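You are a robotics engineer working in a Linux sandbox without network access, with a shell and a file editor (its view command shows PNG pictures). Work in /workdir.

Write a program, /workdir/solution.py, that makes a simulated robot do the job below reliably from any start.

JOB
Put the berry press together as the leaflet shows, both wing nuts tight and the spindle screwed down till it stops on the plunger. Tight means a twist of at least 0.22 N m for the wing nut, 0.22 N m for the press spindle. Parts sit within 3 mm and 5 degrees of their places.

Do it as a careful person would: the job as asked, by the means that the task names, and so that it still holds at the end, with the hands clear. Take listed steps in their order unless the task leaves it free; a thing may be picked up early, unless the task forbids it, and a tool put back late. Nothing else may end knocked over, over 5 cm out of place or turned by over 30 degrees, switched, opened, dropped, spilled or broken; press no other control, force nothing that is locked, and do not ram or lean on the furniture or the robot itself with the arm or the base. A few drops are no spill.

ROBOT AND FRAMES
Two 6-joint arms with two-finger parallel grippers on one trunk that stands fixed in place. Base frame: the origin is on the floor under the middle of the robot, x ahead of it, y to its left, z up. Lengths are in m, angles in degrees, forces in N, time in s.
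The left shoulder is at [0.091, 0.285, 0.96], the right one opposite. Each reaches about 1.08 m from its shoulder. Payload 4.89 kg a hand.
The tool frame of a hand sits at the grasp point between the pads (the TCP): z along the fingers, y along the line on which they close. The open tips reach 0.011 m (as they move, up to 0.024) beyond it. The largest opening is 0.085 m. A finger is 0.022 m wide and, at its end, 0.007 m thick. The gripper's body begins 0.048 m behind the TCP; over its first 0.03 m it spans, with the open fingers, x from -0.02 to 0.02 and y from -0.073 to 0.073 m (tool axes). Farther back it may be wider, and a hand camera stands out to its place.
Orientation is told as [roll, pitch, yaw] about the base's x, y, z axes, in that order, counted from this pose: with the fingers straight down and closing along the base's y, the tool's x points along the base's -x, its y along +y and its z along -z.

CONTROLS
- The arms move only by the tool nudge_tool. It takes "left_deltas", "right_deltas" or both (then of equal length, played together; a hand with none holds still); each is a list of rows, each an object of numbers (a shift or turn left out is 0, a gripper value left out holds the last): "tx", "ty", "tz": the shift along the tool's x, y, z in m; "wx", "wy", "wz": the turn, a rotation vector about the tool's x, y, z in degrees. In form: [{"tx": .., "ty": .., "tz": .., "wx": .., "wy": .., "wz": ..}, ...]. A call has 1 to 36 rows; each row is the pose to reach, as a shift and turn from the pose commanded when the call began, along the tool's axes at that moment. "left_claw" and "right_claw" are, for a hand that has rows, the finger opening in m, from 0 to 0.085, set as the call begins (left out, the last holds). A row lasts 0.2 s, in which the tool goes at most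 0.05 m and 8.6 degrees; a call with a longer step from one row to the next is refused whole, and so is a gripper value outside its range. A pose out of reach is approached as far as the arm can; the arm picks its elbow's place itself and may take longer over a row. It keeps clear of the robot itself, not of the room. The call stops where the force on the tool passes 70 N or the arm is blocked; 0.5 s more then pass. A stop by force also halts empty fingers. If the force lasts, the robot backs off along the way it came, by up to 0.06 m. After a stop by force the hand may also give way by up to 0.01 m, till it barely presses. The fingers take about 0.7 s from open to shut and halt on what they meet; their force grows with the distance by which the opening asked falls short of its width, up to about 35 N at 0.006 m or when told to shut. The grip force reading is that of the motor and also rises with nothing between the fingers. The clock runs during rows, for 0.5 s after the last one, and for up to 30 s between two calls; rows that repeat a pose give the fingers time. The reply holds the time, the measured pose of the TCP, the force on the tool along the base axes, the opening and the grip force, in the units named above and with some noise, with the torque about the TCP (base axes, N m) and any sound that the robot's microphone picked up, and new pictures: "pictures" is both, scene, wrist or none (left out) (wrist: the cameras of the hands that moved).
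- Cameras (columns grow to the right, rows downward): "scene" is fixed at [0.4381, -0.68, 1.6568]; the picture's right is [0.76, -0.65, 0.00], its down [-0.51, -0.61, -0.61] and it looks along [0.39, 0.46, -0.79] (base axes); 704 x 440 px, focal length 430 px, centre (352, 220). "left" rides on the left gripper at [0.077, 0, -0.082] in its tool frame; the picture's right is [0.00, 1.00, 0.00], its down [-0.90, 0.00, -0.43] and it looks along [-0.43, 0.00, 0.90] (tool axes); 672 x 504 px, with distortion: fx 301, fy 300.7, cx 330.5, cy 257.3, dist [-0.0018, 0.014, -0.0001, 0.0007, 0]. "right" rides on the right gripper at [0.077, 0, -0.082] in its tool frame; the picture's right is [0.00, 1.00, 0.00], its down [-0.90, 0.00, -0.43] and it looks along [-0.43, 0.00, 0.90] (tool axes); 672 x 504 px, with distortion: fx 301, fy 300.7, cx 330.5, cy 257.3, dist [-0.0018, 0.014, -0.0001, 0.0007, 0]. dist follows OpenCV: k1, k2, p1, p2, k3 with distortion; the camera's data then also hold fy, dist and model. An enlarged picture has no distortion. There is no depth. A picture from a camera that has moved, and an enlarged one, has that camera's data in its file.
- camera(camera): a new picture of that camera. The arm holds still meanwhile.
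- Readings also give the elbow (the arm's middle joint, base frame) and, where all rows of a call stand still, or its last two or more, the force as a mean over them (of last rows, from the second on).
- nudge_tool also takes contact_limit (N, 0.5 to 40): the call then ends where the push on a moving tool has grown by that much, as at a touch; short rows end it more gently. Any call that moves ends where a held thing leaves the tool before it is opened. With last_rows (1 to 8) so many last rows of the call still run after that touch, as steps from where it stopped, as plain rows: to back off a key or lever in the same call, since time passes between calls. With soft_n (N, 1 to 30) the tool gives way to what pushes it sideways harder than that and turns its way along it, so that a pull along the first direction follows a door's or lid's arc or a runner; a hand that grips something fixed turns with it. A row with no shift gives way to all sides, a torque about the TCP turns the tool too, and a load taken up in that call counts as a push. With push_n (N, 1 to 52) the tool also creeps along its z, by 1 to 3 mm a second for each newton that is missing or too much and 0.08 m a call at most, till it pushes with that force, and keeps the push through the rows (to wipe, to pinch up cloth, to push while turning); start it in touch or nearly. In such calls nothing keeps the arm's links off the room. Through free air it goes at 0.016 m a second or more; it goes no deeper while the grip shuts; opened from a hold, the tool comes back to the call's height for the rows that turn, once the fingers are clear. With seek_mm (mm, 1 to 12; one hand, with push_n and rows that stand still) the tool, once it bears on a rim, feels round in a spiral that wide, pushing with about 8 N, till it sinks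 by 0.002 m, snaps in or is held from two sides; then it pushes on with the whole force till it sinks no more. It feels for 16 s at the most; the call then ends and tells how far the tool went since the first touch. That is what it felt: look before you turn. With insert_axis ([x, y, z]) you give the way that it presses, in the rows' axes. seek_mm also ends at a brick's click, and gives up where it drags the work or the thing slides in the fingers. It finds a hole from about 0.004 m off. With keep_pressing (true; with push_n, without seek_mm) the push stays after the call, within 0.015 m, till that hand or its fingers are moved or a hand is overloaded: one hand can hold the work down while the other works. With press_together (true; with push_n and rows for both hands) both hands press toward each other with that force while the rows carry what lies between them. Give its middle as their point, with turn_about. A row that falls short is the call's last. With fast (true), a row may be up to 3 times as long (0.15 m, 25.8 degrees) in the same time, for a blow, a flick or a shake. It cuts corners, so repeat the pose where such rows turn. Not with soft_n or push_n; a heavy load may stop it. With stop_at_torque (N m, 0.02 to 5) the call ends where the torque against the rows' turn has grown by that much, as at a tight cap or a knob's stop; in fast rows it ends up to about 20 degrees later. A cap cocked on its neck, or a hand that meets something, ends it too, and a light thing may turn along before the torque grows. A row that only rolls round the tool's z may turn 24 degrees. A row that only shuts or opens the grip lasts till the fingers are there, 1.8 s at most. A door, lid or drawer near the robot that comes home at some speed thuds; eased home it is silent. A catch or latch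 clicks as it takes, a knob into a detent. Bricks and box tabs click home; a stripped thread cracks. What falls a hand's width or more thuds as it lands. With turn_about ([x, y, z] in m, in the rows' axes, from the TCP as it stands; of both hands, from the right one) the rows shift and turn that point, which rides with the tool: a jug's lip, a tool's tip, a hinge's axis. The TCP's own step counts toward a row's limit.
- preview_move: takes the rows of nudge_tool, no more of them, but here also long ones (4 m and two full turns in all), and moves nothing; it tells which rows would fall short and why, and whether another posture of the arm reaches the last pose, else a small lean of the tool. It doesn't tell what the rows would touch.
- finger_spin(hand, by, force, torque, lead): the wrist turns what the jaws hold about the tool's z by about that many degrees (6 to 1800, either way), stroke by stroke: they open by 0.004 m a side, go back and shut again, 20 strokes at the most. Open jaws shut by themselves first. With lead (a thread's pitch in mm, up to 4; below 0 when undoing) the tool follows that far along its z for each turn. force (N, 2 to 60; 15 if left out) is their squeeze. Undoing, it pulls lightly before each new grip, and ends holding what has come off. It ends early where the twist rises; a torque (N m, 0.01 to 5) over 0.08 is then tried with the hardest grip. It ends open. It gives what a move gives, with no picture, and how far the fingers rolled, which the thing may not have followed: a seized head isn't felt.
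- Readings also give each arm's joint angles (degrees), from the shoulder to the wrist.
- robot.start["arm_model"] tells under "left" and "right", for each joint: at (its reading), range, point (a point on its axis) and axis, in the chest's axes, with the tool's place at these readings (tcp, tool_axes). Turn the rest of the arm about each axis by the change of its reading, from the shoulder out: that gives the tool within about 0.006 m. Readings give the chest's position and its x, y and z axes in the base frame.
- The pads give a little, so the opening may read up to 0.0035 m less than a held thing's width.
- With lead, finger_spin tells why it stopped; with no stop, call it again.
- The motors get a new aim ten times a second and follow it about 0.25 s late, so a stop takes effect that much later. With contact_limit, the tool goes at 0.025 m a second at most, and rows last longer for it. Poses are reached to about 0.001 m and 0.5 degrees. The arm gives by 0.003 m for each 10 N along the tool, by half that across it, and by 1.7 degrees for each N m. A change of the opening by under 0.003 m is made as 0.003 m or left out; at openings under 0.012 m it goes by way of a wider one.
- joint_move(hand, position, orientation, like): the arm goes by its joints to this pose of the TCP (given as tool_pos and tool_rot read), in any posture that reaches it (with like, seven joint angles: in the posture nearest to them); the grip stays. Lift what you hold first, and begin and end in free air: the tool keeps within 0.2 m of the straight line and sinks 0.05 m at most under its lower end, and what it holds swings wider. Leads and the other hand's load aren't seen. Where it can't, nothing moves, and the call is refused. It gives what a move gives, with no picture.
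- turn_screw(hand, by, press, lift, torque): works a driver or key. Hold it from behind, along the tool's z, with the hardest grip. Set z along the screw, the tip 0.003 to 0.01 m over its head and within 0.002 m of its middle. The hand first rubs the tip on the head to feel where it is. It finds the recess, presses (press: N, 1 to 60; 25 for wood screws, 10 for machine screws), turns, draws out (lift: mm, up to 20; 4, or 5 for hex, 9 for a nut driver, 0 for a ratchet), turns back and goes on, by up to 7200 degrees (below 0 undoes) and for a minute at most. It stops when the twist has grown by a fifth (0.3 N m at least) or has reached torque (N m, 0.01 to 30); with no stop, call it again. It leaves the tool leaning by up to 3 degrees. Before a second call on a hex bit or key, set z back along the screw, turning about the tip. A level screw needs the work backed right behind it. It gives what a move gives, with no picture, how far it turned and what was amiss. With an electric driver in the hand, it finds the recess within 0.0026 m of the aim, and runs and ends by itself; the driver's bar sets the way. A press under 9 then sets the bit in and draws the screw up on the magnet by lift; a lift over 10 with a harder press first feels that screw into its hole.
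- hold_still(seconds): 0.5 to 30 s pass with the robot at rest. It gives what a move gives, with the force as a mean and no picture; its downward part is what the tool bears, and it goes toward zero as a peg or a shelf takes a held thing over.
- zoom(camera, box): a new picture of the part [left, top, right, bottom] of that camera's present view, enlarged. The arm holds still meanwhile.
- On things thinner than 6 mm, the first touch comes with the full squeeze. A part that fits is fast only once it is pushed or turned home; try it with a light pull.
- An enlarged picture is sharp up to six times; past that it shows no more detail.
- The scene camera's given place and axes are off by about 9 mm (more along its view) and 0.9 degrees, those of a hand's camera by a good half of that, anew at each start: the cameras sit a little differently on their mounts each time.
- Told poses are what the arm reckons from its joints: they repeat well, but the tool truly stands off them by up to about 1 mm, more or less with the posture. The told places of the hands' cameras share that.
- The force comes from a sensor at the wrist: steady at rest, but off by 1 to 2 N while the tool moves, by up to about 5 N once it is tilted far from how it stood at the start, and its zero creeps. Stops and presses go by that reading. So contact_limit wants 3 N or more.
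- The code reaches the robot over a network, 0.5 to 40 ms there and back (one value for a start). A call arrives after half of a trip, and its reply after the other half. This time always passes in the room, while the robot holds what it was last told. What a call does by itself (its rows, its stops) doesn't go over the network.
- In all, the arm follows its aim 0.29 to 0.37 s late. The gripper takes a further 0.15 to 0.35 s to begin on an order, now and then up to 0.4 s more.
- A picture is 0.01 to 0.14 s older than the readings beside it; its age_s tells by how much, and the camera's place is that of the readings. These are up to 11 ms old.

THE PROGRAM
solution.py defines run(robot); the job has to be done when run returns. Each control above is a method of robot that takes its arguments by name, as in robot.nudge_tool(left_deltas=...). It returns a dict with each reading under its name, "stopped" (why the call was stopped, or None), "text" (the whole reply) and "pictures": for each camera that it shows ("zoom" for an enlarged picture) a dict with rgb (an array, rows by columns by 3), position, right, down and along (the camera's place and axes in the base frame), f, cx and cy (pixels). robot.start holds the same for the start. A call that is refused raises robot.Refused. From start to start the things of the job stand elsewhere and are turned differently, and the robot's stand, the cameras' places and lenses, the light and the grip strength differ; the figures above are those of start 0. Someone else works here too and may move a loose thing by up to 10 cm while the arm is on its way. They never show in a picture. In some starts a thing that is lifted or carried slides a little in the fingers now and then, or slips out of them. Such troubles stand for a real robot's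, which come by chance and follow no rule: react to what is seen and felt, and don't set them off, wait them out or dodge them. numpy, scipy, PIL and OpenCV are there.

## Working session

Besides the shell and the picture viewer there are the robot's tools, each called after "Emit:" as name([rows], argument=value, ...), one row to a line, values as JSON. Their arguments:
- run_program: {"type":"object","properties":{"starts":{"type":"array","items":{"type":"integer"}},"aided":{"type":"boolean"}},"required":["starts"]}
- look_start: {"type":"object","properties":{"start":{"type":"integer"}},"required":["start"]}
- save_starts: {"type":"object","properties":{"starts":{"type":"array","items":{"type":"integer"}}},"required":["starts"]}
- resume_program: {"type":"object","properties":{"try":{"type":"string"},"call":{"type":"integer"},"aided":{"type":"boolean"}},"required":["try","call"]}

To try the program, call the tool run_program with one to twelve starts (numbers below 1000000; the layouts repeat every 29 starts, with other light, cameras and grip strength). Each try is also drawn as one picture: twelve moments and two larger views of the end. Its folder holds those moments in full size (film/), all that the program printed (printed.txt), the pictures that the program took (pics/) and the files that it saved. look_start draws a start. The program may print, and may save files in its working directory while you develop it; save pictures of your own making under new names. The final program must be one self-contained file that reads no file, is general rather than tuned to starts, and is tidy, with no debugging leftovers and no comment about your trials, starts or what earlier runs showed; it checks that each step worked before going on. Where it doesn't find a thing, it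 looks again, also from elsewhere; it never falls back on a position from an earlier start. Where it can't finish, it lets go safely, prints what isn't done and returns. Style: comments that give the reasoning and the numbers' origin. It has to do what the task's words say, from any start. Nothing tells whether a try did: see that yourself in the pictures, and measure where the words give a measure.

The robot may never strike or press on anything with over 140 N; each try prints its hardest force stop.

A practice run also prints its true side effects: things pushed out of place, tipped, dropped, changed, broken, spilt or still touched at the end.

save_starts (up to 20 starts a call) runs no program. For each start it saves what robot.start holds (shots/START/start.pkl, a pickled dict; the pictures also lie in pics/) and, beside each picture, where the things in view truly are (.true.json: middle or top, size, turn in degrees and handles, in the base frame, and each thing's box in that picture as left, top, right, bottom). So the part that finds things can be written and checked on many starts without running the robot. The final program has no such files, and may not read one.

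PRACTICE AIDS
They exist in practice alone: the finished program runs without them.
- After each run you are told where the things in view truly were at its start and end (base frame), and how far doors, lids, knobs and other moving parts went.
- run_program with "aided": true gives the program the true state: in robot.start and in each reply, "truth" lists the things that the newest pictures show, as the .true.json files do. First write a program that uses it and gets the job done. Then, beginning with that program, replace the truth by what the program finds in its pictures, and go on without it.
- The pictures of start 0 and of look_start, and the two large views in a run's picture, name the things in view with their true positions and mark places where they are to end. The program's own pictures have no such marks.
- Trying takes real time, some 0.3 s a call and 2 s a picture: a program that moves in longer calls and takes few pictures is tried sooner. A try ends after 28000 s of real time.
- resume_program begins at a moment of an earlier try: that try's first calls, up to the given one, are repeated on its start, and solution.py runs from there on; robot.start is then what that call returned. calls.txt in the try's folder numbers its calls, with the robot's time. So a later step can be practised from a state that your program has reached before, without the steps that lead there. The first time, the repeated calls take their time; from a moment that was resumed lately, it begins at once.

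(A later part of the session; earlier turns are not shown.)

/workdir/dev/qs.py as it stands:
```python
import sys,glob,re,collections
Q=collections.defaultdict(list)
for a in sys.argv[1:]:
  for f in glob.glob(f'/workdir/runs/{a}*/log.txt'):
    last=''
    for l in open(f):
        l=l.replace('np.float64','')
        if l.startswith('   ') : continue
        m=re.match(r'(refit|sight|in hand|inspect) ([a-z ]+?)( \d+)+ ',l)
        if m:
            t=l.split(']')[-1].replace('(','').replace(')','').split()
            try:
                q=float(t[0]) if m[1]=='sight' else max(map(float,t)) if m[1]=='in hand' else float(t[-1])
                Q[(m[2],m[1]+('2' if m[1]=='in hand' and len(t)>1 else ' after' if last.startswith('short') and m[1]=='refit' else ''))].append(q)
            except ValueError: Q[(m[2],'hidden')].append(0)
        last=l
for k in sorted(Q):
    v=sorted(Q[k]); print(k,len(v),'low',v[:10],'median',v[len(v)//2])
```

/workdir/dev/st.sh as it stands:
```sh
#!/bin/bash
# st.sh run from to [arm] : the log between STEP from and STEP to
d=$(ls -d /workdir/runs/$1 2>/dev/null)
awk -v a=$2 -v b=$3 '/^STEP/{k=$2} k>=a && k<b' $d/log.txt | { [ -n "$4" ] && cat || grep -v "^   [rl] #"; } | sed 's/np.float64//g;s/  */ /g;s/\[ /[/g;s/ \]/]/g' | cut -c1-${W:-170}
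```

```bash
cd /workdir; sed -n 291,540p src/p7*.py
```

```text
PECKS = [0 * X] + [r * MM * toward(a + turn) for r, turn in ((1.3, 0), (2.5, 30)) for a in (0, 180, 60, 240, 120, 300)]

Move = namedtuple('Move', 'arm name grip goal drop')        # the part is lowered into its goal from `drop` above it


class Hands(Eyes):
    """Taking, carrying and setting down."""

    def __init__(self, robot):
        super().__init__(robot)
        self.slots = []                         # the poses of the staves in the racks
        self.move = None                        # the move under way
        self.origin = None                      # where its part can be put back, from being lifted till being seated
        self.held = None                        # the tool's pose in the frame of the part that it holds
        self.missed = []                        # tool poses at which a grip has failed: others are tried first

    def ease(self, arm, T, grip, rise, ignore):
        """How much room (mm) the open hand has at a pose and on its way there; None if it can't work there."""
        poses = [T, backed(T, 20 * MM), backed(T)]
        if not all(arm.reaches(S) for S in poses + [shifted(T, rise * UP)]):
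            return None
        if self.gap(arm, T, grip.opening, ignore=[ignore]) < 0.5 * MM:
            return None
        gap = min(self.gap(arm, S, grip.opening, ignore=(ignore, 'table')) for S in poses)
        failures = sum(abs(T - S).max() < 0.03 for S in self.missed)
        return None if gap < 1.5 * MM else min(gap / MM, 10) - abs(arm.posture(T)[1]) / 100 - 6 * failures

    def takes(self, arm, name, start, grips):
        """The grips that can take a part at `start`, each with its worth, the best first."""
        rooms = [(self.ease(arm, start @ grip.pose, grip, LIFTS[kind_of(name)], name), grip) for grip in grips]
        return sorted(((room - grip.cost, grip) for room, grip in rooms if room is not None), key=first, reverse=True)

    def plan(self, arm, name, takes, goals, drop):
        """The move that leaves the most room where the part is taken and where it is put, or None."""
        best = (-np.inf, None)
        for worth, grip in takes:
            for goal in goals if worth + 9.5 > best[0] else ():
                room = self.ease(arm, goal @ grip.pose, grip, drop, name)
                if room is not None:
                    best = max(best, (worth + room, Move(arm, name, grip, goal, drop)), key=first)
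        return best[1]

    def clear_spots(self, name, radius, arms):
        """A few places on the table with `radius` free round them, the handiest for the given arms first."""
        room, edge, cells = (a[::5, ::5] for a in (self.room(name), self.room(*self.things), MAP + self.table * UP))
        cost = np.max([flat_distance(cells, arm.base) for arm in arms], 0) + flat_distance(cells, self.middle(name)) / 8
        # A small thing may skid 30 mm when a grip fails, so room is worth a longer way, most of all at the edge.
        cost -= 1.5 * np.minimum(room - radius, 30 * MM) + 3 * np.minimum(edge - radius, 45 * MM)
        chosen, fit = [], (room > radius) & (edge > max(radius, 50 * MM))
        for p in cells[fit][cost[fit].argsort()]:
            if all(flat_distance(p, q) > 60 * MM for q in chosen):
                chosen.append(p)
                if len(chosen) == 14:
                    break
        return chosen

    def places(self, arm, name, posture):
        """The places where a part can be put down in a posture, each as a list of poses turned all round."""
        solids, kind, stands = self.things[name][0], kind_of(name), posture[2, 2] > 0.99
        if stands and kind == 'spindle':
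            return [all_round(shifted(self.at('block'), SPINDLE_FOOT * MM * UP))]
        corners = carry(posture, corners_of(solids))
        posture = shifted(posture, -carry(posture, middle_of(solids)) * [1, 1, 0] - corners[:, 2].min() * UP)
        radius = flat_distance(carry(posture, corners_of(solids)), 0 * X).max() + 10 * MM
        spots = [[T @ posture for T in all_round(pose(p))] for p in self.clear_spots(name, radius, (arm, self.right))]
        if stands and kind == 'stave':
            rest = self.others(name, 'table', 'rack 0', 'rack 1')
            empty = [T for T in self.slots if least_gap(carry(T, skin(solids)), 0, rest) > 8 * MM]
            spots = [all_round(T, 180) for T in sorted(empty, key=lambda T: flat_distance(T[:3, 3], self.right.base))] + spots
        return spots

    def ways(self, name, start):
        """Sets of grips for a part at `start`, each with a posture to put it down in: standing if that can be done."""
        kind = kind_of(name)
        if start[2, 2] > 0.99:
            yield STANDING_GRIPS[kind], np.eye(4)
        lies = kind == 'wing nut' and abs(start[2, 2]) < 0.2 and start[2, 3] < self.table + (NUT_RADIUS + 3) * MM
        grips = any_grips(kind, start, self.table)
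        if kind != 'wing nut':
            yield grips, np.eye(4)
        elif lies:
            yield nut_raises(start), np.eye(4)
        else:
            yield grips, NUT_LYING
        if start[2, 2] <= 0.99:
            yield grips, start

    def moves(self, name, start, wanted=lambda T: True):
        """The moves that take a part from `start` to a wanted pose on the table, the handiest first."""
        for grips, posture in self.ways(name, start):
            grips = [grip for grip in grips if (posture @ grip.pose)[2, 2] < -0.2]       # fingers downward at the goal
            for arm in (self.right, self.left):
                takes = self.takes(arm, name, start, grips)[:40]
                for goals in self.places(arm, name, posture) if takes else ():
                    goals = list(filter(wanted, goals))
                    while move := self.plan(arm, name, takes, goals, LIFTS[kind_of(name)]):
                        yield move
                        goals = [T for T in goals if T is not move.goal]

    def take(self, move, lift=True):
        """Grips a part and lifts it."""
        (arm, name, grip, *_), self.move = move, move
        log('TAKE', arm.side, name, show(self.at(name)), '->', show(move.goal), 'grip', show(grip.pose), grip.opening)  #dev
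        self.missed.append(self.at(name) @ grip.pose)
        if not self.travel(arm, backed(self.missed[-1]), grip.opening):
            raise Trouble(f'there is no free way to the {kind_of(name)}')
        if not self.refit(arm, name, 2.5 * MM, FLAT, least=0.3):
            raise Trouble(f'the {kind_of(name)} is no longer there')
        pick = self.at(name) @ grip.pose
        arm.move(backed(pick, 20 * MM))
        if not arm.move(pick, contact_limit=6) and np.linalg.norm((arm.pose - pick)[:3, 3]) > 2 * MM:
            raise Trouble(f'the fingers met something at the {kind_of(name)}')
        if grip.feels:
            # The pads have to reach right down: feel for the table, then rise by what they lengthen as they shut.
            arm.move(shifted(pick, -6 * MM * UP), shift=1.5 * MM, contact_limit=4)
            longer = (tip_reach(grip.width) - tip_reach(arm.width)) * -pick[2, 2]
            arm.move(shifted(pick, (arm.pose[2, 3] - pick[2, 3] + longer + 0.2 * MM) * UP))
        arm.claw(0)
        self.check_grip()
        self.held = inv(self.at(name)) @ arm.pose
        if lift:
            guard = {'contact_limit': 12} if name in self.fallen else {}    # it may be caught under something
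            if not arm.move(shifted(arm.aim, LIFTS[kind_of(name)] * UP), shift=15 * MM, **guard):
                raise Trouble(f'the {kind_of(name)} could not be lifted')
            self.origin = self.at(name)
            self.check_grip()
        self.missed.pop()
        self.in_hand(GRIPPED)

    def check_grip(self):
        if not self.move.grip.holds(self.move.arm):
            raise Trouble(f'the {kind_of(self.move.name)} is not in the fingers')

    def in_hand(self, doubt, slides=(0,)):
        """Measures how the part sits in the fingers; it may have slid out of them by any of the `slides` (mm)."""
        (arm, name, *_), held = self.move, self.held
        solids, others = self.things[name][0], self.others(name, 'table', 'block')
        view = self.close_up(arm, solids, arm.pose @ inv(held), 10 * MM)

        def edges_of(v, tool):
            points, tangents = visible_edges(v, solids, tool @ inv(held), others)
            return carry(inv(held), points), tangents @ held[:3, :3]

        fits = [fit_edges([view], edges_of, backed(arm.pose, -slide * MM), doubt, arm.pose[:3, :3], 1.2 * MM)
                for slide in slides]
        # Each millimetre of slide has to be paid for by a slightly better fit.
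        tool, quality, _ = fits[np.argmax([fit[1] - 0.006 * slide for fit, slide in zip(fits, slides)])]
        log('in hand', name, view.n, show(inv(arm.pose) @ tool), *[round(f[1], 2) for f in fits])  #dev
        if quality > 0.3:
            self.held = held @ inv(tool) @ arm.pose

    def bring(self, goal):
        """Carries the held part to a pose in free air and lines it up there."""
        arm, name, *_ = self.move
        solids, _ = self.things.pop(name)
        try:
            if not self.travel(arm, goal @ self.held, load=carry(inv(self.held), skin(solids))):
                raise Trouble(f'there is no free way for the {kind_of(name)}')
        finally:
            self.place(name, arm.pose @ inv(self.held))
        self.check_grip()
        self.in_hand(CARRIED, range(0, 9, 2))
        arm.settle(goal @ self.held)

    def lower(self, goal):
        """Lowers the held part till something bears it; tells how far short of the goal that was."""
        arm, T = self.move.arm, goal @ self.held
        arm.move(shifted(T, -2.5 * MM * UP), contact_limit=9)
        log('short %.1f' % ((arm.pose - T)[2, 3] * 1000))  #dev
        self.place(self.move.name, arm.pose @ inv(self.held))
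        self.check_grip()
        return (arm.pose - T)[2, 3]

    def seat(self, goal, drop, slack):
        """Sets the held part into its place; if it stops more than `slack` short, it is lifted and tried beside."""
        arm, name, *_ = self.move
        self.bring(shifted(goal, drop * UP))
        short = None
        for offset in PECKS:
            if short is not None:
                arm.move(shifted(arm.aim, 3 * MM * UP))
                arm.settle(shifted(goal, offset + (short + 3 * MM) * UP) @ self.held)
            short = self.lower(shifted(goal, offset))
            if short < slack:
                self.place(name, shifted(goal, offset))
                self.origin = None
                return
        arm.move(shifted(goal, drop * UP) @ self.held, shift=15 * MM)
        raise Trouble(f'the {kind_of(name)} would not go into its place')

    def let_go(self, opening):
        arm = self.move.arm
        arm.claw(opening)
        self.held = self.origin = None
        if arm.reaches(backed(arm.aim)):
            arm.move(backed(arm.aim), shift=15 * MM)

    def transfer(self, move, slack):
        """Takes a part to its goal, lets go of it and looks whether it stays there."""
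        self.take(move)
        self.seat(move.goal, move.drop, slack)
        self.let_go(move.grip.opening)
        if self.refit(move.arm, move.name, 2.5 * MM, ROLLING, least=0.3) and move.goal[2, 2] > 0.99:
            self.fallen.pop(move.name, None)
        elif move.name in self.fallen or kind_of(move.name) != 'wing nut':  # `sight` knows how a nut tips over
            self.fallen[move.name] = move.goal
        self.move = None

    def empty_hand(self):
        """After a mishap: a part that is still in the fingers goes back to where it came from."""
        if self.move is None:
            return
        arm, name, grip, goal, _ = self.move
        if self.held is not None or kind_of(name) == 'stave':
            self.fallen[name] = goal
        if self.origin is not None and grip.holds(arm):
            self.fallen[name] = self.origin
            try:
                self.seat(self.origin, LIFTS[kind_of(name)], np.inf)
            except Trouble:                                 # then it is set on whatever is under it
                if grip.holds(arm):
                    arm.move(shifted(arm.aim, (self.table - arm.aim[2, 3]) * UP), contact_limit=6)
        self.let_go(max(grip.opening, arm.width))
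        self.move = None

    def prepare(self, name, plan_for):
        """Moves a part about the table till `plan_for` its pose finds a move that builds it in; gives that move."""
        solids = self.things[name][0]
        ready = lambda T: T[2, 2] > 0.99 and plan_for(T)
        last_move = lambda T: next(self.moves(name, T, ready), None)
        searches = (last_move, lambda T: next((m for m in islice(self.moves(name, T), 120) if last_move(m.goal)), None),
                    lambda T: next(self.moves(name, T), None) if name in self.fallen else None)
        for _ in range(8):
            starts = [self.at(name)]
            if move := ready(starts[0]):
                return move
            if kind_of(name) == 'stave' and starts[0][2, 2] < 0.8:
                starts.append(turned_over(solids, starts[0]))
            for search, T in product(searches, starts):
                if move := search(T):
                    self.place(name, T)
                    self.transfer(move, 14 * MM)            # a stave on the rim of a slot would be 18 mm short
                    self.locate(name)
                    break
            else:
                raise Trouble(f'the {kind_of(name)} lies where no hand can take it')
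        raise Trouble(f'the {kind_of(name)} could not be brought to hand')
```

```bash
cd /workdir; cat src/p8*.py
```

```text
# ------------------------------------------------------------------------------------------------ the job

WORK_REACH = 0.862                  # from its foot, the right arm reaches this far with upright fingers over a post
DRAG_LOSS = 17 * MM                 # a pull moves the pan this much less than the hand, as arm and fingers give
HOOP_SEAT = 128                     # the hoop's groove takes the top 12 mm of the staves
STROKE_END = 160                    # a stroke ends with the last joint at minus this angle
TWIST = 0.36                        # N m: the 0.22 asked for, and a margin for the chatter and creep of the reading
ATTEMPTS = 8

# The grips for taking a part and for turning it, the opening and the rise that let the hand turn back, the pitch,
# the part's height over the table as it meets its thread and when it is home, and the drop from which it is put on.
Thread = namedtuple('Thread', 'takes grips opening rise pitch start seat drop')
NUT_THREAD = Thread(NUT_GRIPS, NUT_GRIPS, 56 * MM, 0, 1.25 * MM, 202 * MM, (SHOULDER + BAR_HEIGHT) * MM, 15 * MM)
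SPINDLE_THREAD = Thread(SPINDLE_GRIPS, HUB_GRIPS, 38 * MM, 24 * MM, 3 * MM, 167.5 * MM,
                        (PAN_FLOOR + PLUNGER_HEIGHT) * MM, 50 * MM)
PAN_ANY_WAY = [rod(PAN_RADIUS, 0, POST_TOP)]                # the pan, while it isn't known where its posts are


def must(T, name):
    if T is None:
        raise Trouble(f'the {name} was not found')
    return T


def orient_pan(T, views):
    """The ring looks the same every 30 degrees; the posts and the spout tell which way the pan faces."""
    def shows(S, tone, points):
        total = 0.0
        for view in views:
            at = view.pixels(carry(S, np.array(points) * MM))[None]
            total += (sample(view.tone(tone), at) * sample(open_share(view), at) * view.inside(at)).sum()
        return total

    posts = [(side * POST_X, 0, z) for side in (1, -1) for z in range(SHOULDER, POST_TOP, 3)]
    T = max((T @ spin(30 * k) for k in range(6)), key=lambda S: shows(S, 'metal', posts))
    return max((T, T @ spin(180)), key=lambda S: shows(S, 'red', [(0, -r, 40) for r in range(128, 146, 3)]))


class Job(Hands):
    """The leaflet's steps. Each can be begun again after a mishap."""

    def __init__(self, robot):
        super().__init__(robot)
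        self.done = []                          # the parts that are built in

    def find_pan(self):
        """Finds the table's height and the pan, and calibrates the right camera on it; gives the survey."""
        arm, views = self.right, self.survey(self.right)
        arm.learn_wood(views, arm.base[2] - 0.2)
        # Only at the table's true height do all pictures put the thin hoop in one place and at its size.
        self.table = max(arm.base[2] - np.arange(0.14, 0.32, 0.01),
                         key=lambda z: best_match(plan_view(views, 'metal', z + HOOP_HEIGHT * MM), LOOKS['hoop'])[0])
        self.things['pan'] = (PAN_ANY_WAY, must(spot(views, 'pan', self.table), 'pan'))
        T, close = self.calibrate(arm, ring_edges, self.at('pan'), RING_TOP * MM, 70 * MM, range(0, 30, 3), True)
        self.table = T[2, 3]
        for view in views:
            view.remount(arm.mount)
        self.things['pan'] = (PAN, orient_pan(T, views + close))
        return views

    def find_racks(self, views):
        """Finds the two racks of staves, and calibrates the left camera on the front one."""
        arm, yaws = self.left, (-2, -1, 0, 1, 2)
        for name in ('rack 0', 'rack 1'):
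            self.things[name] = (FULL_RACK, must(spot(views, 'rack', self.table, self.room() > 35 * MM), 'rack'))
        front, rear = sorted(('rack 0', 'rack 1'), key=lambda name: self.at(name)[0, 3])
        edges_of = lambda name: lambda v, S: visible_edges(v, FULL_RACK, S, self.others(name, 'table'))
        T, close = self.calibrate(arm, edges_of(front), self.at(front), 60 * MM, 110 * MM, yaws, False)
        for view in views:
            view.remount(arm.mount)
        guesses = [pose([*self.at(rear)[:2, 3], T[2, 3]], T[:3, :3]) @ spin(a) for a in yaws]
        S = scan_edges(views, edges_of(rear), guesses, square(15 * MM, 1.5 * MM))
        S, quality, _ = fit_edges(views + close, edges_of(rear), S, FLAT)
        log('rack', show(S), quality)  #dev
        if quality < 0.3:
            raise Trouble('the second rack was not found')
        arm.level += self.table - T[2, 3]
        arm.aim = shifted(arm.aim, (self.table - T[2, 3]) * UP)
        for name, rack in ((front, T), (rear, S)):
            self.things[name] = (RACK, shifted(rack, (self.table - rack[2, 3]) * UP))
        self.slots = [self.at(name) @ slot(k) for name in (front, rear) for k in range(6)]
        for k, T in enumerate(self.slots):
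            self.place(f'stave {k}', T)

    def look_round(self):
        """Finds the table and all parts."""
        if self.things:
            self.park(self.busy)
            self.things = {}
        right = self.find_pan()
        left = self.survey(self.left)
        self.left.learn_wood(left, self.table)
        self.chart_table(right + left)
        self.find_racks(left)
        # Till the rest is known, the hands keep above the tallest of it, as if the table were that much higher.
        self.place('table', pose((self.table + PLUNGER_HEIGHT * MM) * UP))
        for name in ('hoop', 'crossbar', 'plunger', 'spindle', 'wing nut 0', 'wing nut 1'):
            if not (self.search(name, right + left)
                    or self.search(name, self.survey(self.left) + self.survey(self.right))):
                raise Trouble(f'the {kind_of(name)} was not found')
            if name == 'spindle':
                self.things['block'] = (SPINDLE_BLOCK, shifted(upright(self.at(name)), -SPINDLE_FOOT * MM * UP))
        self.place('table', pose(self.table * UP))
        for name, (solids, T) in self.things.items(): name[:5] != 'stave' and log(name, show(T))  #dev

    def sight_pan(self):
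        """Measures the pan afresh by its ring, and with it all that is built on it; tells whether it was found."""
        arm, old, views, quality = self.right, self.at('pan'), [], 0.0
        built = {name: inv(old) @ self.at(name) for name in self.done}
        hiding = lambda T: [(self.things[name][0], T @ S) for name, S in built.items()] + [(POSTS, T)] * bool(built)
        edges_of = lambda view, T: ring_edges(view, T, hiding(T))
        ring = old[:3, 3] + RING_TOP * MM * UP
        self.things['pan'] = (PAN_ANY_WAY, old)
        try:
            for S in self.viewpoints(arm, ring, 0.26):
                if len(views) < 3 and self.travel(arm, S, WIDE_OPEN):
                    views.append(arm.look(ring, 0.15))
        finally:
            self.things['pan'] = (PAN, old)
        for span in (18 * MM, 105 * MM):                    # nudged by a hand, or moved by someone
            if views and quality < 0.45:
                T = scan_edges(views, edges_of, [old @ spin(a) for a in range(-15, 15, 3)], square(span, 1.5 * MM), True)
                T, quality, _ = fit_edges(views, edges_of, T, FLAT, signed=True)
                log('pan', views[0].n, show(T), 'moved', ((T - old)[:3, 3] * 1000).round(1), round(quality, 2))  #dev
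        if quality >= 0.45:
            T = shifted(T, (self.table - T[2, 3]) * UP)
            self.place('pan', T if built else orient_pan(T, views))
            for name, S in built.items():
                self.place(name, T @ S)
        return quality >= 0.45

    def pan_reach(self, T):
        """How far from the right arm's foot the farthest work on the pan lies."""
        posts, foot = carry(T, np.outer([1, -1], POST_X * MM * X)), self.right.base
        return max(*flat_distance(posts, foot), flat_distance(T[:3, 3], foot) + SOCKET_RADIUS * MM)

    def drag_plan(self):
        """The shortest free pull that brings the pan in reach: the shut hand's poses at its ends, the pan's goal."""
        arm, T = self.right, self.at('pan')
        room, others, outline = self.room('pan'), self.others('pan', 'table'), carry(T, corners_of(PAN[:2]))

        def clearance(pull):
            return min(*(least_gap(*arm.body(S, 0), [(POSTS, T)]) for S in pull[:2]),
                       *(self.gap(arm, S, 0, ignore=['pan']) for S in pull[1:]))

        for length, aside in product(np.arange(0.02, 0.2, 0.01), tilts(12, 24, 36, 48, 60)):
            way = toward(arm.heading(T[:3, 3]) + 180 + aside)
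            goal = shifted(T, length * way)
            if self.pan_reach(goal) > WORK_REACH - 8 * MM or room[cell_of(goal[:3, 3])] < (PAN_RADIUS - 3) * MM:
                continue
            gaps = [least_gap(outline + s * way, 0, others) for s in np.linspace(0, length, 8)]
            if min(gaps) < min(12 * MM, gaps[0] - MM):
                continue
            # The shut fingers meet the ring's inner wall 33 mm from its middle, with their tips 8 mm over its floor.
            hook = T[:3, 3] + 33 * MM * way + (PAN_FLOOR * MM + 8 * MM + tip_reach(0)) * UP
            hooks = [arm.rolled(hook, -UP, roll) for roll in range(-150, 151, 15)]
            pull = max(([shifted(S, s * way) for s in (-10 * MM, 0, length + DRAG_LOSS)] for S in hooks), key=clearance)
            if clearance(pull) > 6 * MM and arm.reaches(backed(pull[0])):
                return pull[0], pull[2], goal
        raise Trouble('the pan is out of reach and hemmed in')

    def draw_pan_near(self):
        """Slides the pan along the table till the right hand reaches all of it with the fingers straight down."""
        arm = self.right
        for _ in range(4):
            if self.pan_reach(self.at('pan')) < WORK_REACH:
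                return
            start, end, goal = self.drag_plan()
            log('DRAG', show(start), show(end))  #dev
            arm.claw(0)
            if not self.travel(arm, backed(start)):
                raise Trouble('there is no free way to the pan')
            if arm.move(start, contact_limit=8):
                arm.move(end, shift=6 * MM)
                self.place('pan', shifted(goal, (arm.pose - end)[:3, 3] * [1, 1, 0]))
                arm.move(shifted(arm.aim, -15 * MM * unit((end - start)[:3, 3])))
            arm.move(shifted(arm.aim, (start[2, 3] + 0.2 - arm.aim[2, 3]) * UP))
            if not self.sight_pan():
                raise Trouble('the pan was not found')
        raise Trouble('the pan would not slide')

    def planner(self, name, grips, goals, drop):
        """A function that plans the right hand's move to one of the goals for a part at any pose."""
        return lambda T: self.plan(self.right, name, self.takes(self.right, name, T, grips), goals, drop)

    def sits(self, name, goal):
        """Whether a part is in its place. One picture tells that to 3 mm, and there is no other rest so near."""
        T = self.at(name)
        return np.linalg.norm((T - goal)[:3, 3]) < 5 * MM and angle_between(T[:3, 2], UP) < 5

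    def install(self, name, grips, goals, drop, slack):
        self.locate(name)
        if not self.sits(name, goals[0]):                   # a part that slips over its place may well drop into it
            self.transfer(self.prepare(name, self.planner(name, grips, goals, drop)), slack)
            if name in self.fallen or not self.sits(name, goals[0]):
                self.fallen[name] = goals[0]
                raise Trouble(f'the {kind_of(name)} does not sit in its place')
        self.fallen.pop(name, None)
        self.done.append(name)

    def set_stave(self, k):
        """Fills a socket: with a fallen stave if there is one, else with the nearest that the right hand can take."""
        self.draw_pan_near()
        way = (STAVE_FACES if k % 6 else STAVE_EDGES, all_round(self.at('pan') @ socket(k), 180), 28 * MM)
        loose = sorted((name for name in self.things if kind_of(name) == 'stave' and name not in self.done),
                       key=lambda name: (name not in self.fallen, flat_distance(self.middle(name), self.right.base)))
        handy = (name for name in loose if name in self.fallen or self.planner(name, *way)(self.at(name)))
        self.install(next(handy, loose[0]), *way, 12 * MM)  # on the ring, it would stop 22 mm short

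    def set_on_axis(self, name, grips, height, step, drop, slack):
        """Puts a part on the pan's axis, `height` mm over the table; it fits turned by any multiple of `step`."""
        self.install(name, grips, all_round(self.at('pan') @ pose(height * MM * UP), step), drop, slack)

    def regrip(self, name, thread, look):
        """Lets go of a part on its thread, turns the hand back as far as the wrist goes and grips it again."""
        arm = self.right
        now = upright(arm.pose @ inv(self.held))
        self.place(name, pose([*self.at(name)[:2, 3], now[2, 3]], now[:3, :3]))
        arm.claw(thread.opening)
        self.held, self.fallen[name] = None, self.at(name)
        if thread.rise:
            clear = backed(arm.aim, thread.rise)
            over = backed(self.at(name) @ thread.grips[0].pose, thread.rise)[:3, 3]
            over = arm.rolled(over, -UP, arm.posture(clear)[1])
            arm.follow(arm.line(arm.aim, clear, 12 * MM) + arm.line(clear, over))
        if look:
            self.triangulate(arm, name, range(-36, 13, 6))  # the part may have lagged behind the fingers
        poses = [upright(self.at(name)) @ grip.pose for grip in thread.grips]
        T = max((S for S in poses if arm.reaches(S)), key=lambda S: arm.posture(S)[1])
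        arm.roll(arm.posture(arm.aim)[1] - arm.posture(T)[1])
        if thread.rise:
            arm.settle(backed(T, thread.rise), 2 * MM)
            if not arm.move(T, contact_limit=6):
                raise Trouble(f'the hand was stopped at the {kind_of(name)}')
        arm.settle(T, 0.9 * MM)
        arm.claw(0)
        if not thread.grips[0].holds(arm):
            raise Trouble(f'the {kind_of(name)} is not on its thread')
        self.held = inv(upright(self.at(name))) @ arm.pose

    def tighten(self):
        """Turns on in small steps; tells whether the twist reached its mark."""
        arm = self.right
        zero = arm.twist()
        for turned in np.arange(0, arm.posture(arm.aim)[1] + STROKE_END, 2.5):
            arm.roll(2.5)
            if arm.torque[2] - zero > 0.75 * TWIST and arm.twist() - zero > TWIST:
                return True
            if turned % 60 == 57.5 and arm.twist() - zero < 0.06:           # it still runs free
                break
        return False

    def screw(self, name, thread):
        """Screws the held part down, a stroke of the wrist at a time, till it is tight on its seat."""
        arm, firm, calm = self.right, False, False
        for stroke in range(int(3 * (thread.start - thread.seat) / thread.pitch) + 8):
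            self.regrip(name, thread, look=not calm or stroke % 4 == 0)
            gap = self.at(name)[2, 3] - self.table - thread.seat
            log('STROKE', stroke, 'over seat %.1f' % (gap * 1000))  #dev
            if firm and gap < 3 * MM:
                firm = calm = False
                if self.tighten():
                    self.place(name, upright(arm.pose @ inv(self.held)))
                    self.let_go(thread.opening)
                    self.triangulate(arm, name, range(-30, 31, 6))  #dev
                    return
            else:
                before, step = arm.force, ROW_ROLL if gap > 2 * MM + thread.pitch else 10
                firm = not arm.roll(arm.posture(arm.aim)[1] + STROKE_END, step, thread.pitch, stop_at_torque=0.12)
                calm = not firm and np.linalg.norm(arm.force - before) < 5
        raise Trouble(f'the {kind_of(name)} did not come tight')

    def pinpoint(self, name):
        """Measures what a part is to be screwed to, from just over it; gives a point on its axis."""
        arm = self.right
        if not self.travel(arm, arm.rolled(self.middle(name) + 65 * MM * UP, -UP, -60), WIDE_OPEN):
            raise Trouble(f'there is no free way to the {name}')
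        self.triangulate(arm, name)
        return self.at(name)[:3, 3]

    def fasten(self, name, thread, onto):
        """Puts a part on the thread of the thing `onto`, unless it is there already, and screws it tight."""
        planner = lambda axis: self.planner(name, thread.takes, all_round(pose([*axis[:2], self.table + thread.start])),
                                            thread.drop)
        self.locate(name)
        T, axis = self.at(name), self.at(onto)[:3, 3]
        if flat_distance(T[:3, 3], axis) < 4 * MM and T[2, 2] > 0.98 and T[2, 3] > self.table + thread.seat - 4 * MM:
            self.place(name, upright(T))
            self.take(must(self.planner(name, thread.grips, [upright(T)], 0)(upright(T)), 'grip'), lift=False)
        else:
            self.prepare(name, planner(axis))
            self.take(must(planner(self.pinpoint(onto))(self.at(name)), 'grip'))
            self.seat(self.move.goal, thread.drop, thread.drop / 3)
        self.screw(name, thread)
        self.move = None
        self.fallen.pop(name)
        self.done.append(name)

    def set_nut(self, k):
        self.things['post'] = (POST_END, self.at('pan') @ pose((1 - 2 * k) * POST_X * MM * X))
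        try:
            self.fasten(f'wing nut {k}', NUT_THREAD, 'post')
        finally:
            del self.things['post']

    def recover(self, thorough):
        """After a mishap: frees the hand and measures the pan again, if `thorough` also what stands about."""
        self.empty_hand()
        if self.slots:
            self.sight_pan()
        for name in list(self.things) if thorough else ():
            if kind_of(name) in LOOKS.keys() - {'pan', 'rack'} and name not in self.done and name not in self.fallen:
                self.sight(name)

    def steps(self):
        # The staves by the posts come first, while the fingers still have room beside them. Each drop clears what the
        # part goes over or into, and each slack is about half of how far short it would stop on top of that.
        return [('finding the parts', self.look_round)] + \
               [(f'stave {n + 1}', partial(self.set_stave, k))
                for n, k in enumerate((0, 6, 1, 2, 3, 4, 5, 7, 8, 9, 10, 11))] + \
               [('the hoop', partial(self.set_on_axis, 'hoop', HOOP_GRIPS, HOOP_SEAT, 30, 20 * MM, 6 * MM)),
                ('the plunger', partial(self.set_on_axis, 'plunger', PLUNGER_GRIPS, PAN_FLOOR, 30, 115 * MM, 12 * MM)),
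                ('the crossbar', partial(self.set_on_axis, 'crossbar', BAR_GRIPS, SHOULDER, 180, 38 * MM, 12 * MM)),
                ('the first wing nut', partial(self.set_nut, 0)), ('the second wing nut', partial(self.set_nut, 1)),
                ('the spindle', partial(self.fasten, 'spindle', SPINDLE_THREAD, 'crossbar')),
                ('clearing the hands', lambda: self.park(self.busy))]


def run(robot):
    robot = Counted(robot)  #dev
    job, mishaps = Job(robot), (Trouble, ValueError, robot.Refused)     # ValueError: there was nothing to choose from
    steps = job.steps()
    for k, (name, step) in enumerate(steps):
        if skip(job, robot, k): continue  #dev
        for attempt in range(ATTEMPTS):
            try:
                if attempt:
                    job.recover(thorough=attempt % 3 == 2)
                step()
                break
            except mishaps as mishap:
                log('MISHAP', name, attempt, 'call', robot.n, mishap, '' if isinstance(mishap, Trouble) else traceback.format_exc())  #dev
                print(f'At {name}: {mishap}.')
        else:
            for clear in (job.empty_hand, lambda: job.park(job.busy)):
                with suppress(*mishaps):
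                    clear()
            print('Gave up. Not done:', ', '.join(name for name, _ in steps[k:-1]) or name)
            return
    print('The press is assembled.')
```

```bash
cd /workdir; python dev/qs.py 028; ls; ls runs 2>/dev/null | tail; cat dev/t.py dev/nv.py dev/s.sh; grep -h "^pan " */028*/log.txt 2>/dev/null | head -40
```

```text
('crossbar', 'in hand') 8 low [0.29, 0.34, 0.35, 0.54, 0.82, 0.84, 0.85, 0.85] median 0.82
('crossbar', 'in hand2') 10 low [0.4, 0.41, 0.44, 0.45, 0.49, 0.57, 0.65, 0.83, 0.86, 0.87] median 0.57
('crossbar', 'inspect') 7 low [0.39, 0.46, 0.48, 0.49, 0.58, 0.59, 0.73] median 0.49
('crossbar', 'refit') 17 low [0.3, 0.32, 0.33, 0.35, 0.49, 0.51, 0.59, 0.64, 0.66, 0.66] median 0.66
('crossbar', 'refit after') 4 low [0.37, 0.73, 0.78, 0.87] median 0.78
('crossbar', 'sight') 8 low [0.78, 0.79, 0.81, 0.82, 0.83, 0.84, 0.84, 0.85] median 0.83
('hoop', 'in hand') 4 low [0.91, 0.97, 0.99, 0.99] median 0.99
('hoop', 'in hand2') 4 low [0.96, 0.97, 0.97, 0.99] median 0.97
('hoop', 'refit') 4 low [0.93, 0.98, 0.99, 1.0] median 0.99
('hoop', 'refit after') 4 low [0.94, 0.96, 0.97, 0.98] median 0.97
('hoop', 'sight') 8 low [1.0, 1.0, 1.0, 1.0, 1.0, 1.0, 1.0, 1.0] median 1.0
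('plunger', 'in hand') 4 low [0.78, 0.88, 0.89, 0.93] median 0.89
('plunger', 'in hand2') 4 low [0.83, 0.87, 0.89, 0.91] median 0.89
('plunger', 'refit') 4 low [0.71, 0.83, 0.83, 0.92] median 0.83
('plunger', 'refit after') 4 low [0.82, 0.86, 0.87, 0.9] median 0.87
('plunger', 'sight') 8 low [0.7, 0.71, 0.81, 0.81, 0.82, 0.85, 0.92, 0.92] median 0.82
('post', 'refit') 27 low [0.26, 0.27, 0.33, 0.33, 0.35, 0.35, 0.36, 0.37, 0.39, 0.39] median 0.42
('spindle', 'in hand') 3 low [0.7, 0.75, 0.77] median 0.75
('spindle', 'in hand2') 3 low [0.69, 0.74, 0.76] median 0.74
('spindle', 'inspect') 10 low [0.24, 0.29, 0.3, 0.36, 0.46, 0.47, 0.48, 0.49, 0.52, 0.65] median 0.47
('spindle', 'refit') 30 low [0.5, 0.59, 0.6, 0.61, 0.61, 0.63, 0.64, 0.64, 0.64, 0.65] median 0.69
('spindle', 'refit after') 3 low [0.47, 0.69, 0.71] median 0.69
('spindle', 'sight') 15 low [0.64, 0.66, 0.68, 0.71, 0.72, 0.72, 0.73, 0.73, 0.74, 0.74] median 0.73
('stave', 'hidden') 1 low [0] median 0
('stave', 'in hand') 61 low [0.64, 0.65, 0.66, 0.66, 0.68, 0.69, 0.69, 0.69, 0.7, 0.72] median 0.89
('stave', 'in hand2') 61 low [0.0, 0.0, 0.0, 0.7, 0.71, 0.72, 0.74, 0.76, 0.79, 0.81] median 0.95
('stave', 'refit') 61 low [0.72, 0.76, 0.78, 0.79, 0.8, 0.83, 0.85, 0.86, 0.88, 0.89] median 0.96
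('stave', 'refit after') 60 low [0.9, 0.92, 0.92, 0.92, 0.92, 0.93, 0.93, 0.93, 0.94, 0.94] median 0.97
('wing nut', 'in hand') 27 low [0.18, 0.25, 0.29, 0.34, 0.35, 0.43, 0.5, 0.5, 0.52, 0.53] median 0.71
('wing nut', 'in hand2') 30 low [0.24, 0.41, 0.41, 0.42, 0.45, 0.45, 0.48, 0.52, 0.54, 0.56] median 0.66
('wing nut', 'inspect') 13 low [0.02, 0.16, 0.16, 0.18, 0.49, 0.52, 0.55, 0.56, 0.71, 0.74] median 0.55
('wing nut', 'refit') 111 low [0.32, 0.39, 0.41, 0.41, 0.42, 0.45, 0.45, 0.45, 0.49, 0.52] median 0.75
('wing nut', 'refit after') 22 low [0.18, 0.29, 0.33, 0.35, 0.38, 0.38, 0.4, 0.42, 0.42, 0.47] median 0.58
('wing nut', 'sight') 49 low [0.32, 0.36, 0.36, 0.39, 0.4, 0.41, 0.41, 0.44, 0.46, 0.47] median 0.63
dev
pics
runs
shots
solution.py
src
src_b1
src_b2
src_b3
src_old
start0
v
026_start8
026_start9
027_start11
027_start3
027_start4
027_start5
028_start0
028_start1
028_start6
028_start7
import sys,pickle,time,glob
exec(''.join(open(f).read() for f in sorted(glob.glob('/workdir/src/p[0-9]*.py'))))
sys.path.insert(0,'/workdir/dev')
np.set_printoptions(precision=2,suppress=True,linewidth=170)
from ef import hs,vs
def toolpose(st,h): return pose(st[h+'_tool_pos'],Rotation.from_euler('xyz',st[h+'_tool_rot'],degrees=True).as_matrix())@DOWN
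def loadv(f,mount=np.zeros(6)):
    p=pickle.load(open(f,'rb')); h=p['cam']; st=p['state']
    return View(p,(gripper(round(st[h+'_width']*1000)),toolpose(st,h)),mount)
def draw(v,P,col=(0,255,0),sc=1,im=None):
    if im is None: im=cv2.resize(v.rgb[:,:,::-1],None,fx=sc,fy=sc,interpolation=cv2.INTER_CUBIC)
    for u in (v.pixels(P)+.5)*sc-.5:
        if 0<=u[0]<im.shape[1]-1 and 0<=u[1]<im.shape[0]-1: im[int(round(u[1])),int(round(u[0]))]=col; im[int(round(u[1])),int(round(u[0]))+1]=col
    return im
def show(T): return np.r_[T[:3,3]*1000,rotvec(T)]
def views(run):
    out=[None]
    with open(glob.glob(f'/workdir/runs/{run}*/views.pkl')[0],'rb') as f:
        while True:
            try: out.append(pickle.load(f))
            except EOFError: return out
def mk(p,mount=None,wood=None):
    p=dict(p); p['rgb']=cv2.imdecode(p['jpg'],1)[:,:,::-1].copy()
    return View(p,(gripper(round(max(p['width'],0)*1000))[:7],p['tool']),p['mount'] if mount is None else mount,p['wood'] if wood is None else wood)
def tune(name,groups,build,p,doubt,steps=(1,.5,.25,.12)):
    """groups: list of [views, pose, others]"""
    def ev(p,groups):
        S=build(*p); sc=[]; out=[]
        for V,g,others in groups:
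            e=lambda v,T:visible_edges(v,S,T,others)
            T,q,_=fit_edges(V,e,g,doubt,reach=1*MM); out.append((T,q))
            for v in V:
                P,D=e(v,T); P=carry(T,P); f,n,c=seek_edges(v,P,D@T[:3,:3].T,3,False); sc.append((np.exp(-(((v.pixels(P)-f)*n).sum(1)/1.2)**2)*c).mean())
        return np.mean(sc),out
    p=np.array(p,float); best,o=ev(p,groups)
    for st in steps:
      for rep in range(2):
        for i in range(len(p)):
            for d in(st,-st):
                while True:
                    r=p.copy(); r[i]+=d; s,oo=ev(r,groups)
                    if s>best+1e-3: best,p,o=s,r,oo
                    else: break
    print(name,p,round(best,2)); [print('   ',show(T),round(q,2)) for T,q in o]; return build(*p),o
# nv.py run:n ... : crop of picture with the logged fit drawn
exec(open('/workdir/dev/t.py').read())
import re
def logged(run,n):
    for l in open(f'/workdir/runs/{run}/log.txt'):
        m=re.match(r'(refit|sight) ([a-z ]+?)( \d)? %d '%n,l)
        if m:
            a=[np.array(x.split(),float) for x in re.findall(r'\[([^\]]*)\]',l)]; a=[x for x in a if len(x)==6][0]
            return m[2],pose(a[:3]/1000,a[3:])
if sys.argv[0].endswith('nv.py'):
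  ims=[]; PP={}
  for a in sys.argv[1:]:
    run,n=a.split(':'); n=int(n); P=PP.setdefault(run,None) or PP.__setitem__(run,views(run)) or PP[run]; v=mk(P[n]); k,T=logged(run,n); S=SOLIDS[k]
    c=v.pixels(carry(T,middle_of(S))); r=int(1.25*radius_of(S)/v.pixel_size(T[:3,3]))
    col=[]
    for im in (v.rgb[:,:,::-1].copy(),draw(v,carry(T,visible_edges(v,S,T)[0]))):
        im=cv2.resize(cv2.getRectSubPix(im,(2*r,2*r),tuple(map(float,c))),(300,300)); cv2.putText(im,a[-12:],(4,16),0,.5,(0,255,255),2); col.append(im)
    ims.append(vs(col))
  cv2.imwrite('/workdir/v/a.png',vs([hs(ims[i:i+5]) for i in range(0,len(ims),5)]))
#!/bin/bash
W=${W:-150} /workdir/dev/st.sh $1 $2 $3 | grep -v "^ way\|^twist\|^STROKE\|crossing" | awk '/^short/{s=s" "$2; next} {if(s) print "short" s; s=""; print}' | sed 's/wing nut/nut/g;s/array//g;s/-0\. /0 /g;s/ 0\. / 0 /g;s/ 0\. / 0 /g'
pan [ 813.9  -85.4  739.4   -0.    -0.  -111.2]
pan 39 [ 760.1 -108.1  739.6   -0.    -0.  -112.5] moved [-14.5  -4.9   0.2] 0.82
pan 136 [ 760.1 -108.1  739.3   -0.    -0.  -112.4] moved [ 0.   0.  -0.1] 0.65
pan 155 [ 760.1 -108.1  739.3   -0.    -0.  -112.3] moved [-0.   0.  -0.1] 0.68
pan 196 [ 756.7 -111.   739.5   -0.    -0.  -109.3] moved [-3.4 -2.9  0.1] 0.36
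pan 196 [ 756.7 -111.   739.5   -0.    -0.  -109.3] moved [-3.4 -2.9  0.1] 0.36
pan 242 [ 757.3 -108.7  739.    -0.    -0.  -119. ] moved [-2.8 -0.7 -0.4] 0.35
pan 242 [ 757.3 -108.7  739.    -0.    -0.  -119. ] moved [-2.8 -0.7 -0.4] 0.35
pan 248 [ 763.3 -107.7  739.8   -0.    -0.  -115.8] moved [3.2 0.3 0.4] 0.3
pan 248 [ 763.3 -107.7  739.8   -0.    -0.  -115.8] moved [3.2 0.3 0.4] 0.3
pan 264 [ 756.8 -111.5  739.2   -0.    -0.  -109.2] moved [-3.3 -3.4 -0.2] 0.34
pan 264 [ 756.8 -111.5  739.2   -0.    -0.  -109.2] moved [-3.3 -3.4 -0.2] 0.34
pan 279 [ 756.9 -109.2  739.5   -0.    -0.  -118.8] moved [-3.1 -1.1  0.1] 0.34
pan 279 [ 756.9 -109.2  739.5   -0.    -0.  -118.8] moved [-3.1 -1.1  0.1] 0.34
pan 300 [ 757.5 -108.9  739.4   -0.    -0.  -117.1] moved [-2.6 -0.9  0. ] 0.39
pan 300 [ 757.5 -108.9  739.4   -0.    -0.  -117.1] moved [-2.6 -0.9  0. ] 0.39
pan 315 [ 757.2 -109.   739.4   -0.    -0.  -116.3] moved [-2.9 -0.9  0. ] 0.35
pan 315 [ 757.2 -109.   739.4   -0.    -0.  -116.3] moved [-2.9 -0.9  0. ] 0.35
pan 348 [ 756.4 -111.4  739.5   -0.    -0.  -112.9] moved [-3.7 -3.3  0.1] 0.32
pan 348 [ 756.4 -111.4  739.5   -0.    -0.  -112.9] moved [-3.7 -3.3  0.1] 0.32
pan [ 861.  -156.6  740.     0.     0.   -84.4]
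pan 39 [ 804.9 -176.8  739.6    0.     0.   -87.1] moved [-14.4  -6.4  -0.3] 0.84
pan 127 [ 808.2 -177.1  739.4    0.     0.   -87. ] moved [ 3.3 -0.3 -0.5] 0.39
pan 127 [ 808.2 -177.1  739.4    0.     0.   -87. ] moved [ 3.3 -0.3 -0.5] 0.39
pan 151 [ 808.1 -176.9  739.6    0.     0.   -87.3] moved [ 3.2 -0.1 -0.4] 0.41
pan 151 [ 808.1 -176.9  739.6    0.     0.   -87.3] moved [ 3.2 -0.1 -0.4] 0.41
pan 215 [ 807.9 -177.6  739.5   -0.    -0.   -90.8] moved [ 3.  -0.8 -0.4] 0.45
pan 215 [ 807.9 -177.6  739.5   -0.    -0.   -90.8] moved [ 3.  -0.8 -0.4] 0.45
pan [ 848.9 -184.9  739.2   -0.    -0.  -175.7]
pan 39 [ 773.  -204.9  738.9   -0.    -0.  -177.8] moved [-14.4  -1.5  -0.3] 0.78
pan 158 [ 773.2 -204.6  738.5   -0.    -0.  -177.4] moved [ 0.2  0.2 -0.6] 0.72
pan [ 883.7 -163.5  739.5    0.     0.   -15.4]
pan 41 [ 779.2 -196.8  739.7    0.     0.   -22.9] moved [-14.2  -5.4   0.1] 0.78
pan 116 [ 780.5 -197.   737.8    0.     0.   -23.1] moved [ 1.3 -0.2 -1.8] 0.37
pan 116 [ 780.5 -197.   737.8    0.     0.   -23.1] moved [ 1.3 -0.2 -1.8] 0.37
pan 141 [ 780.6 -197.1  737.9    0.     0.   -23.3] moved [ 1.4 -0.3 -1.6] 0.37
pan 141 [ 780.6 -197.1  737.9    0.     0.   -23.3] moved [ 1.4 -0.3 -1.6] 0.37
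pan 169 [ 779.7 -196.8  738.4    0.     0.   -22.7] moved [ 0.6 -0.  -1.1] 0.36
pan 169 [ 779.7 -196.8  738.4    0.     0.   -22.7] moved [ 0.6 -0.  -1.1] 0.36
pan 197 [ 774.6 -194.9  740.5    0.     0.   -30. ] moved [-4.6  1.9  1. ] 0.48
```

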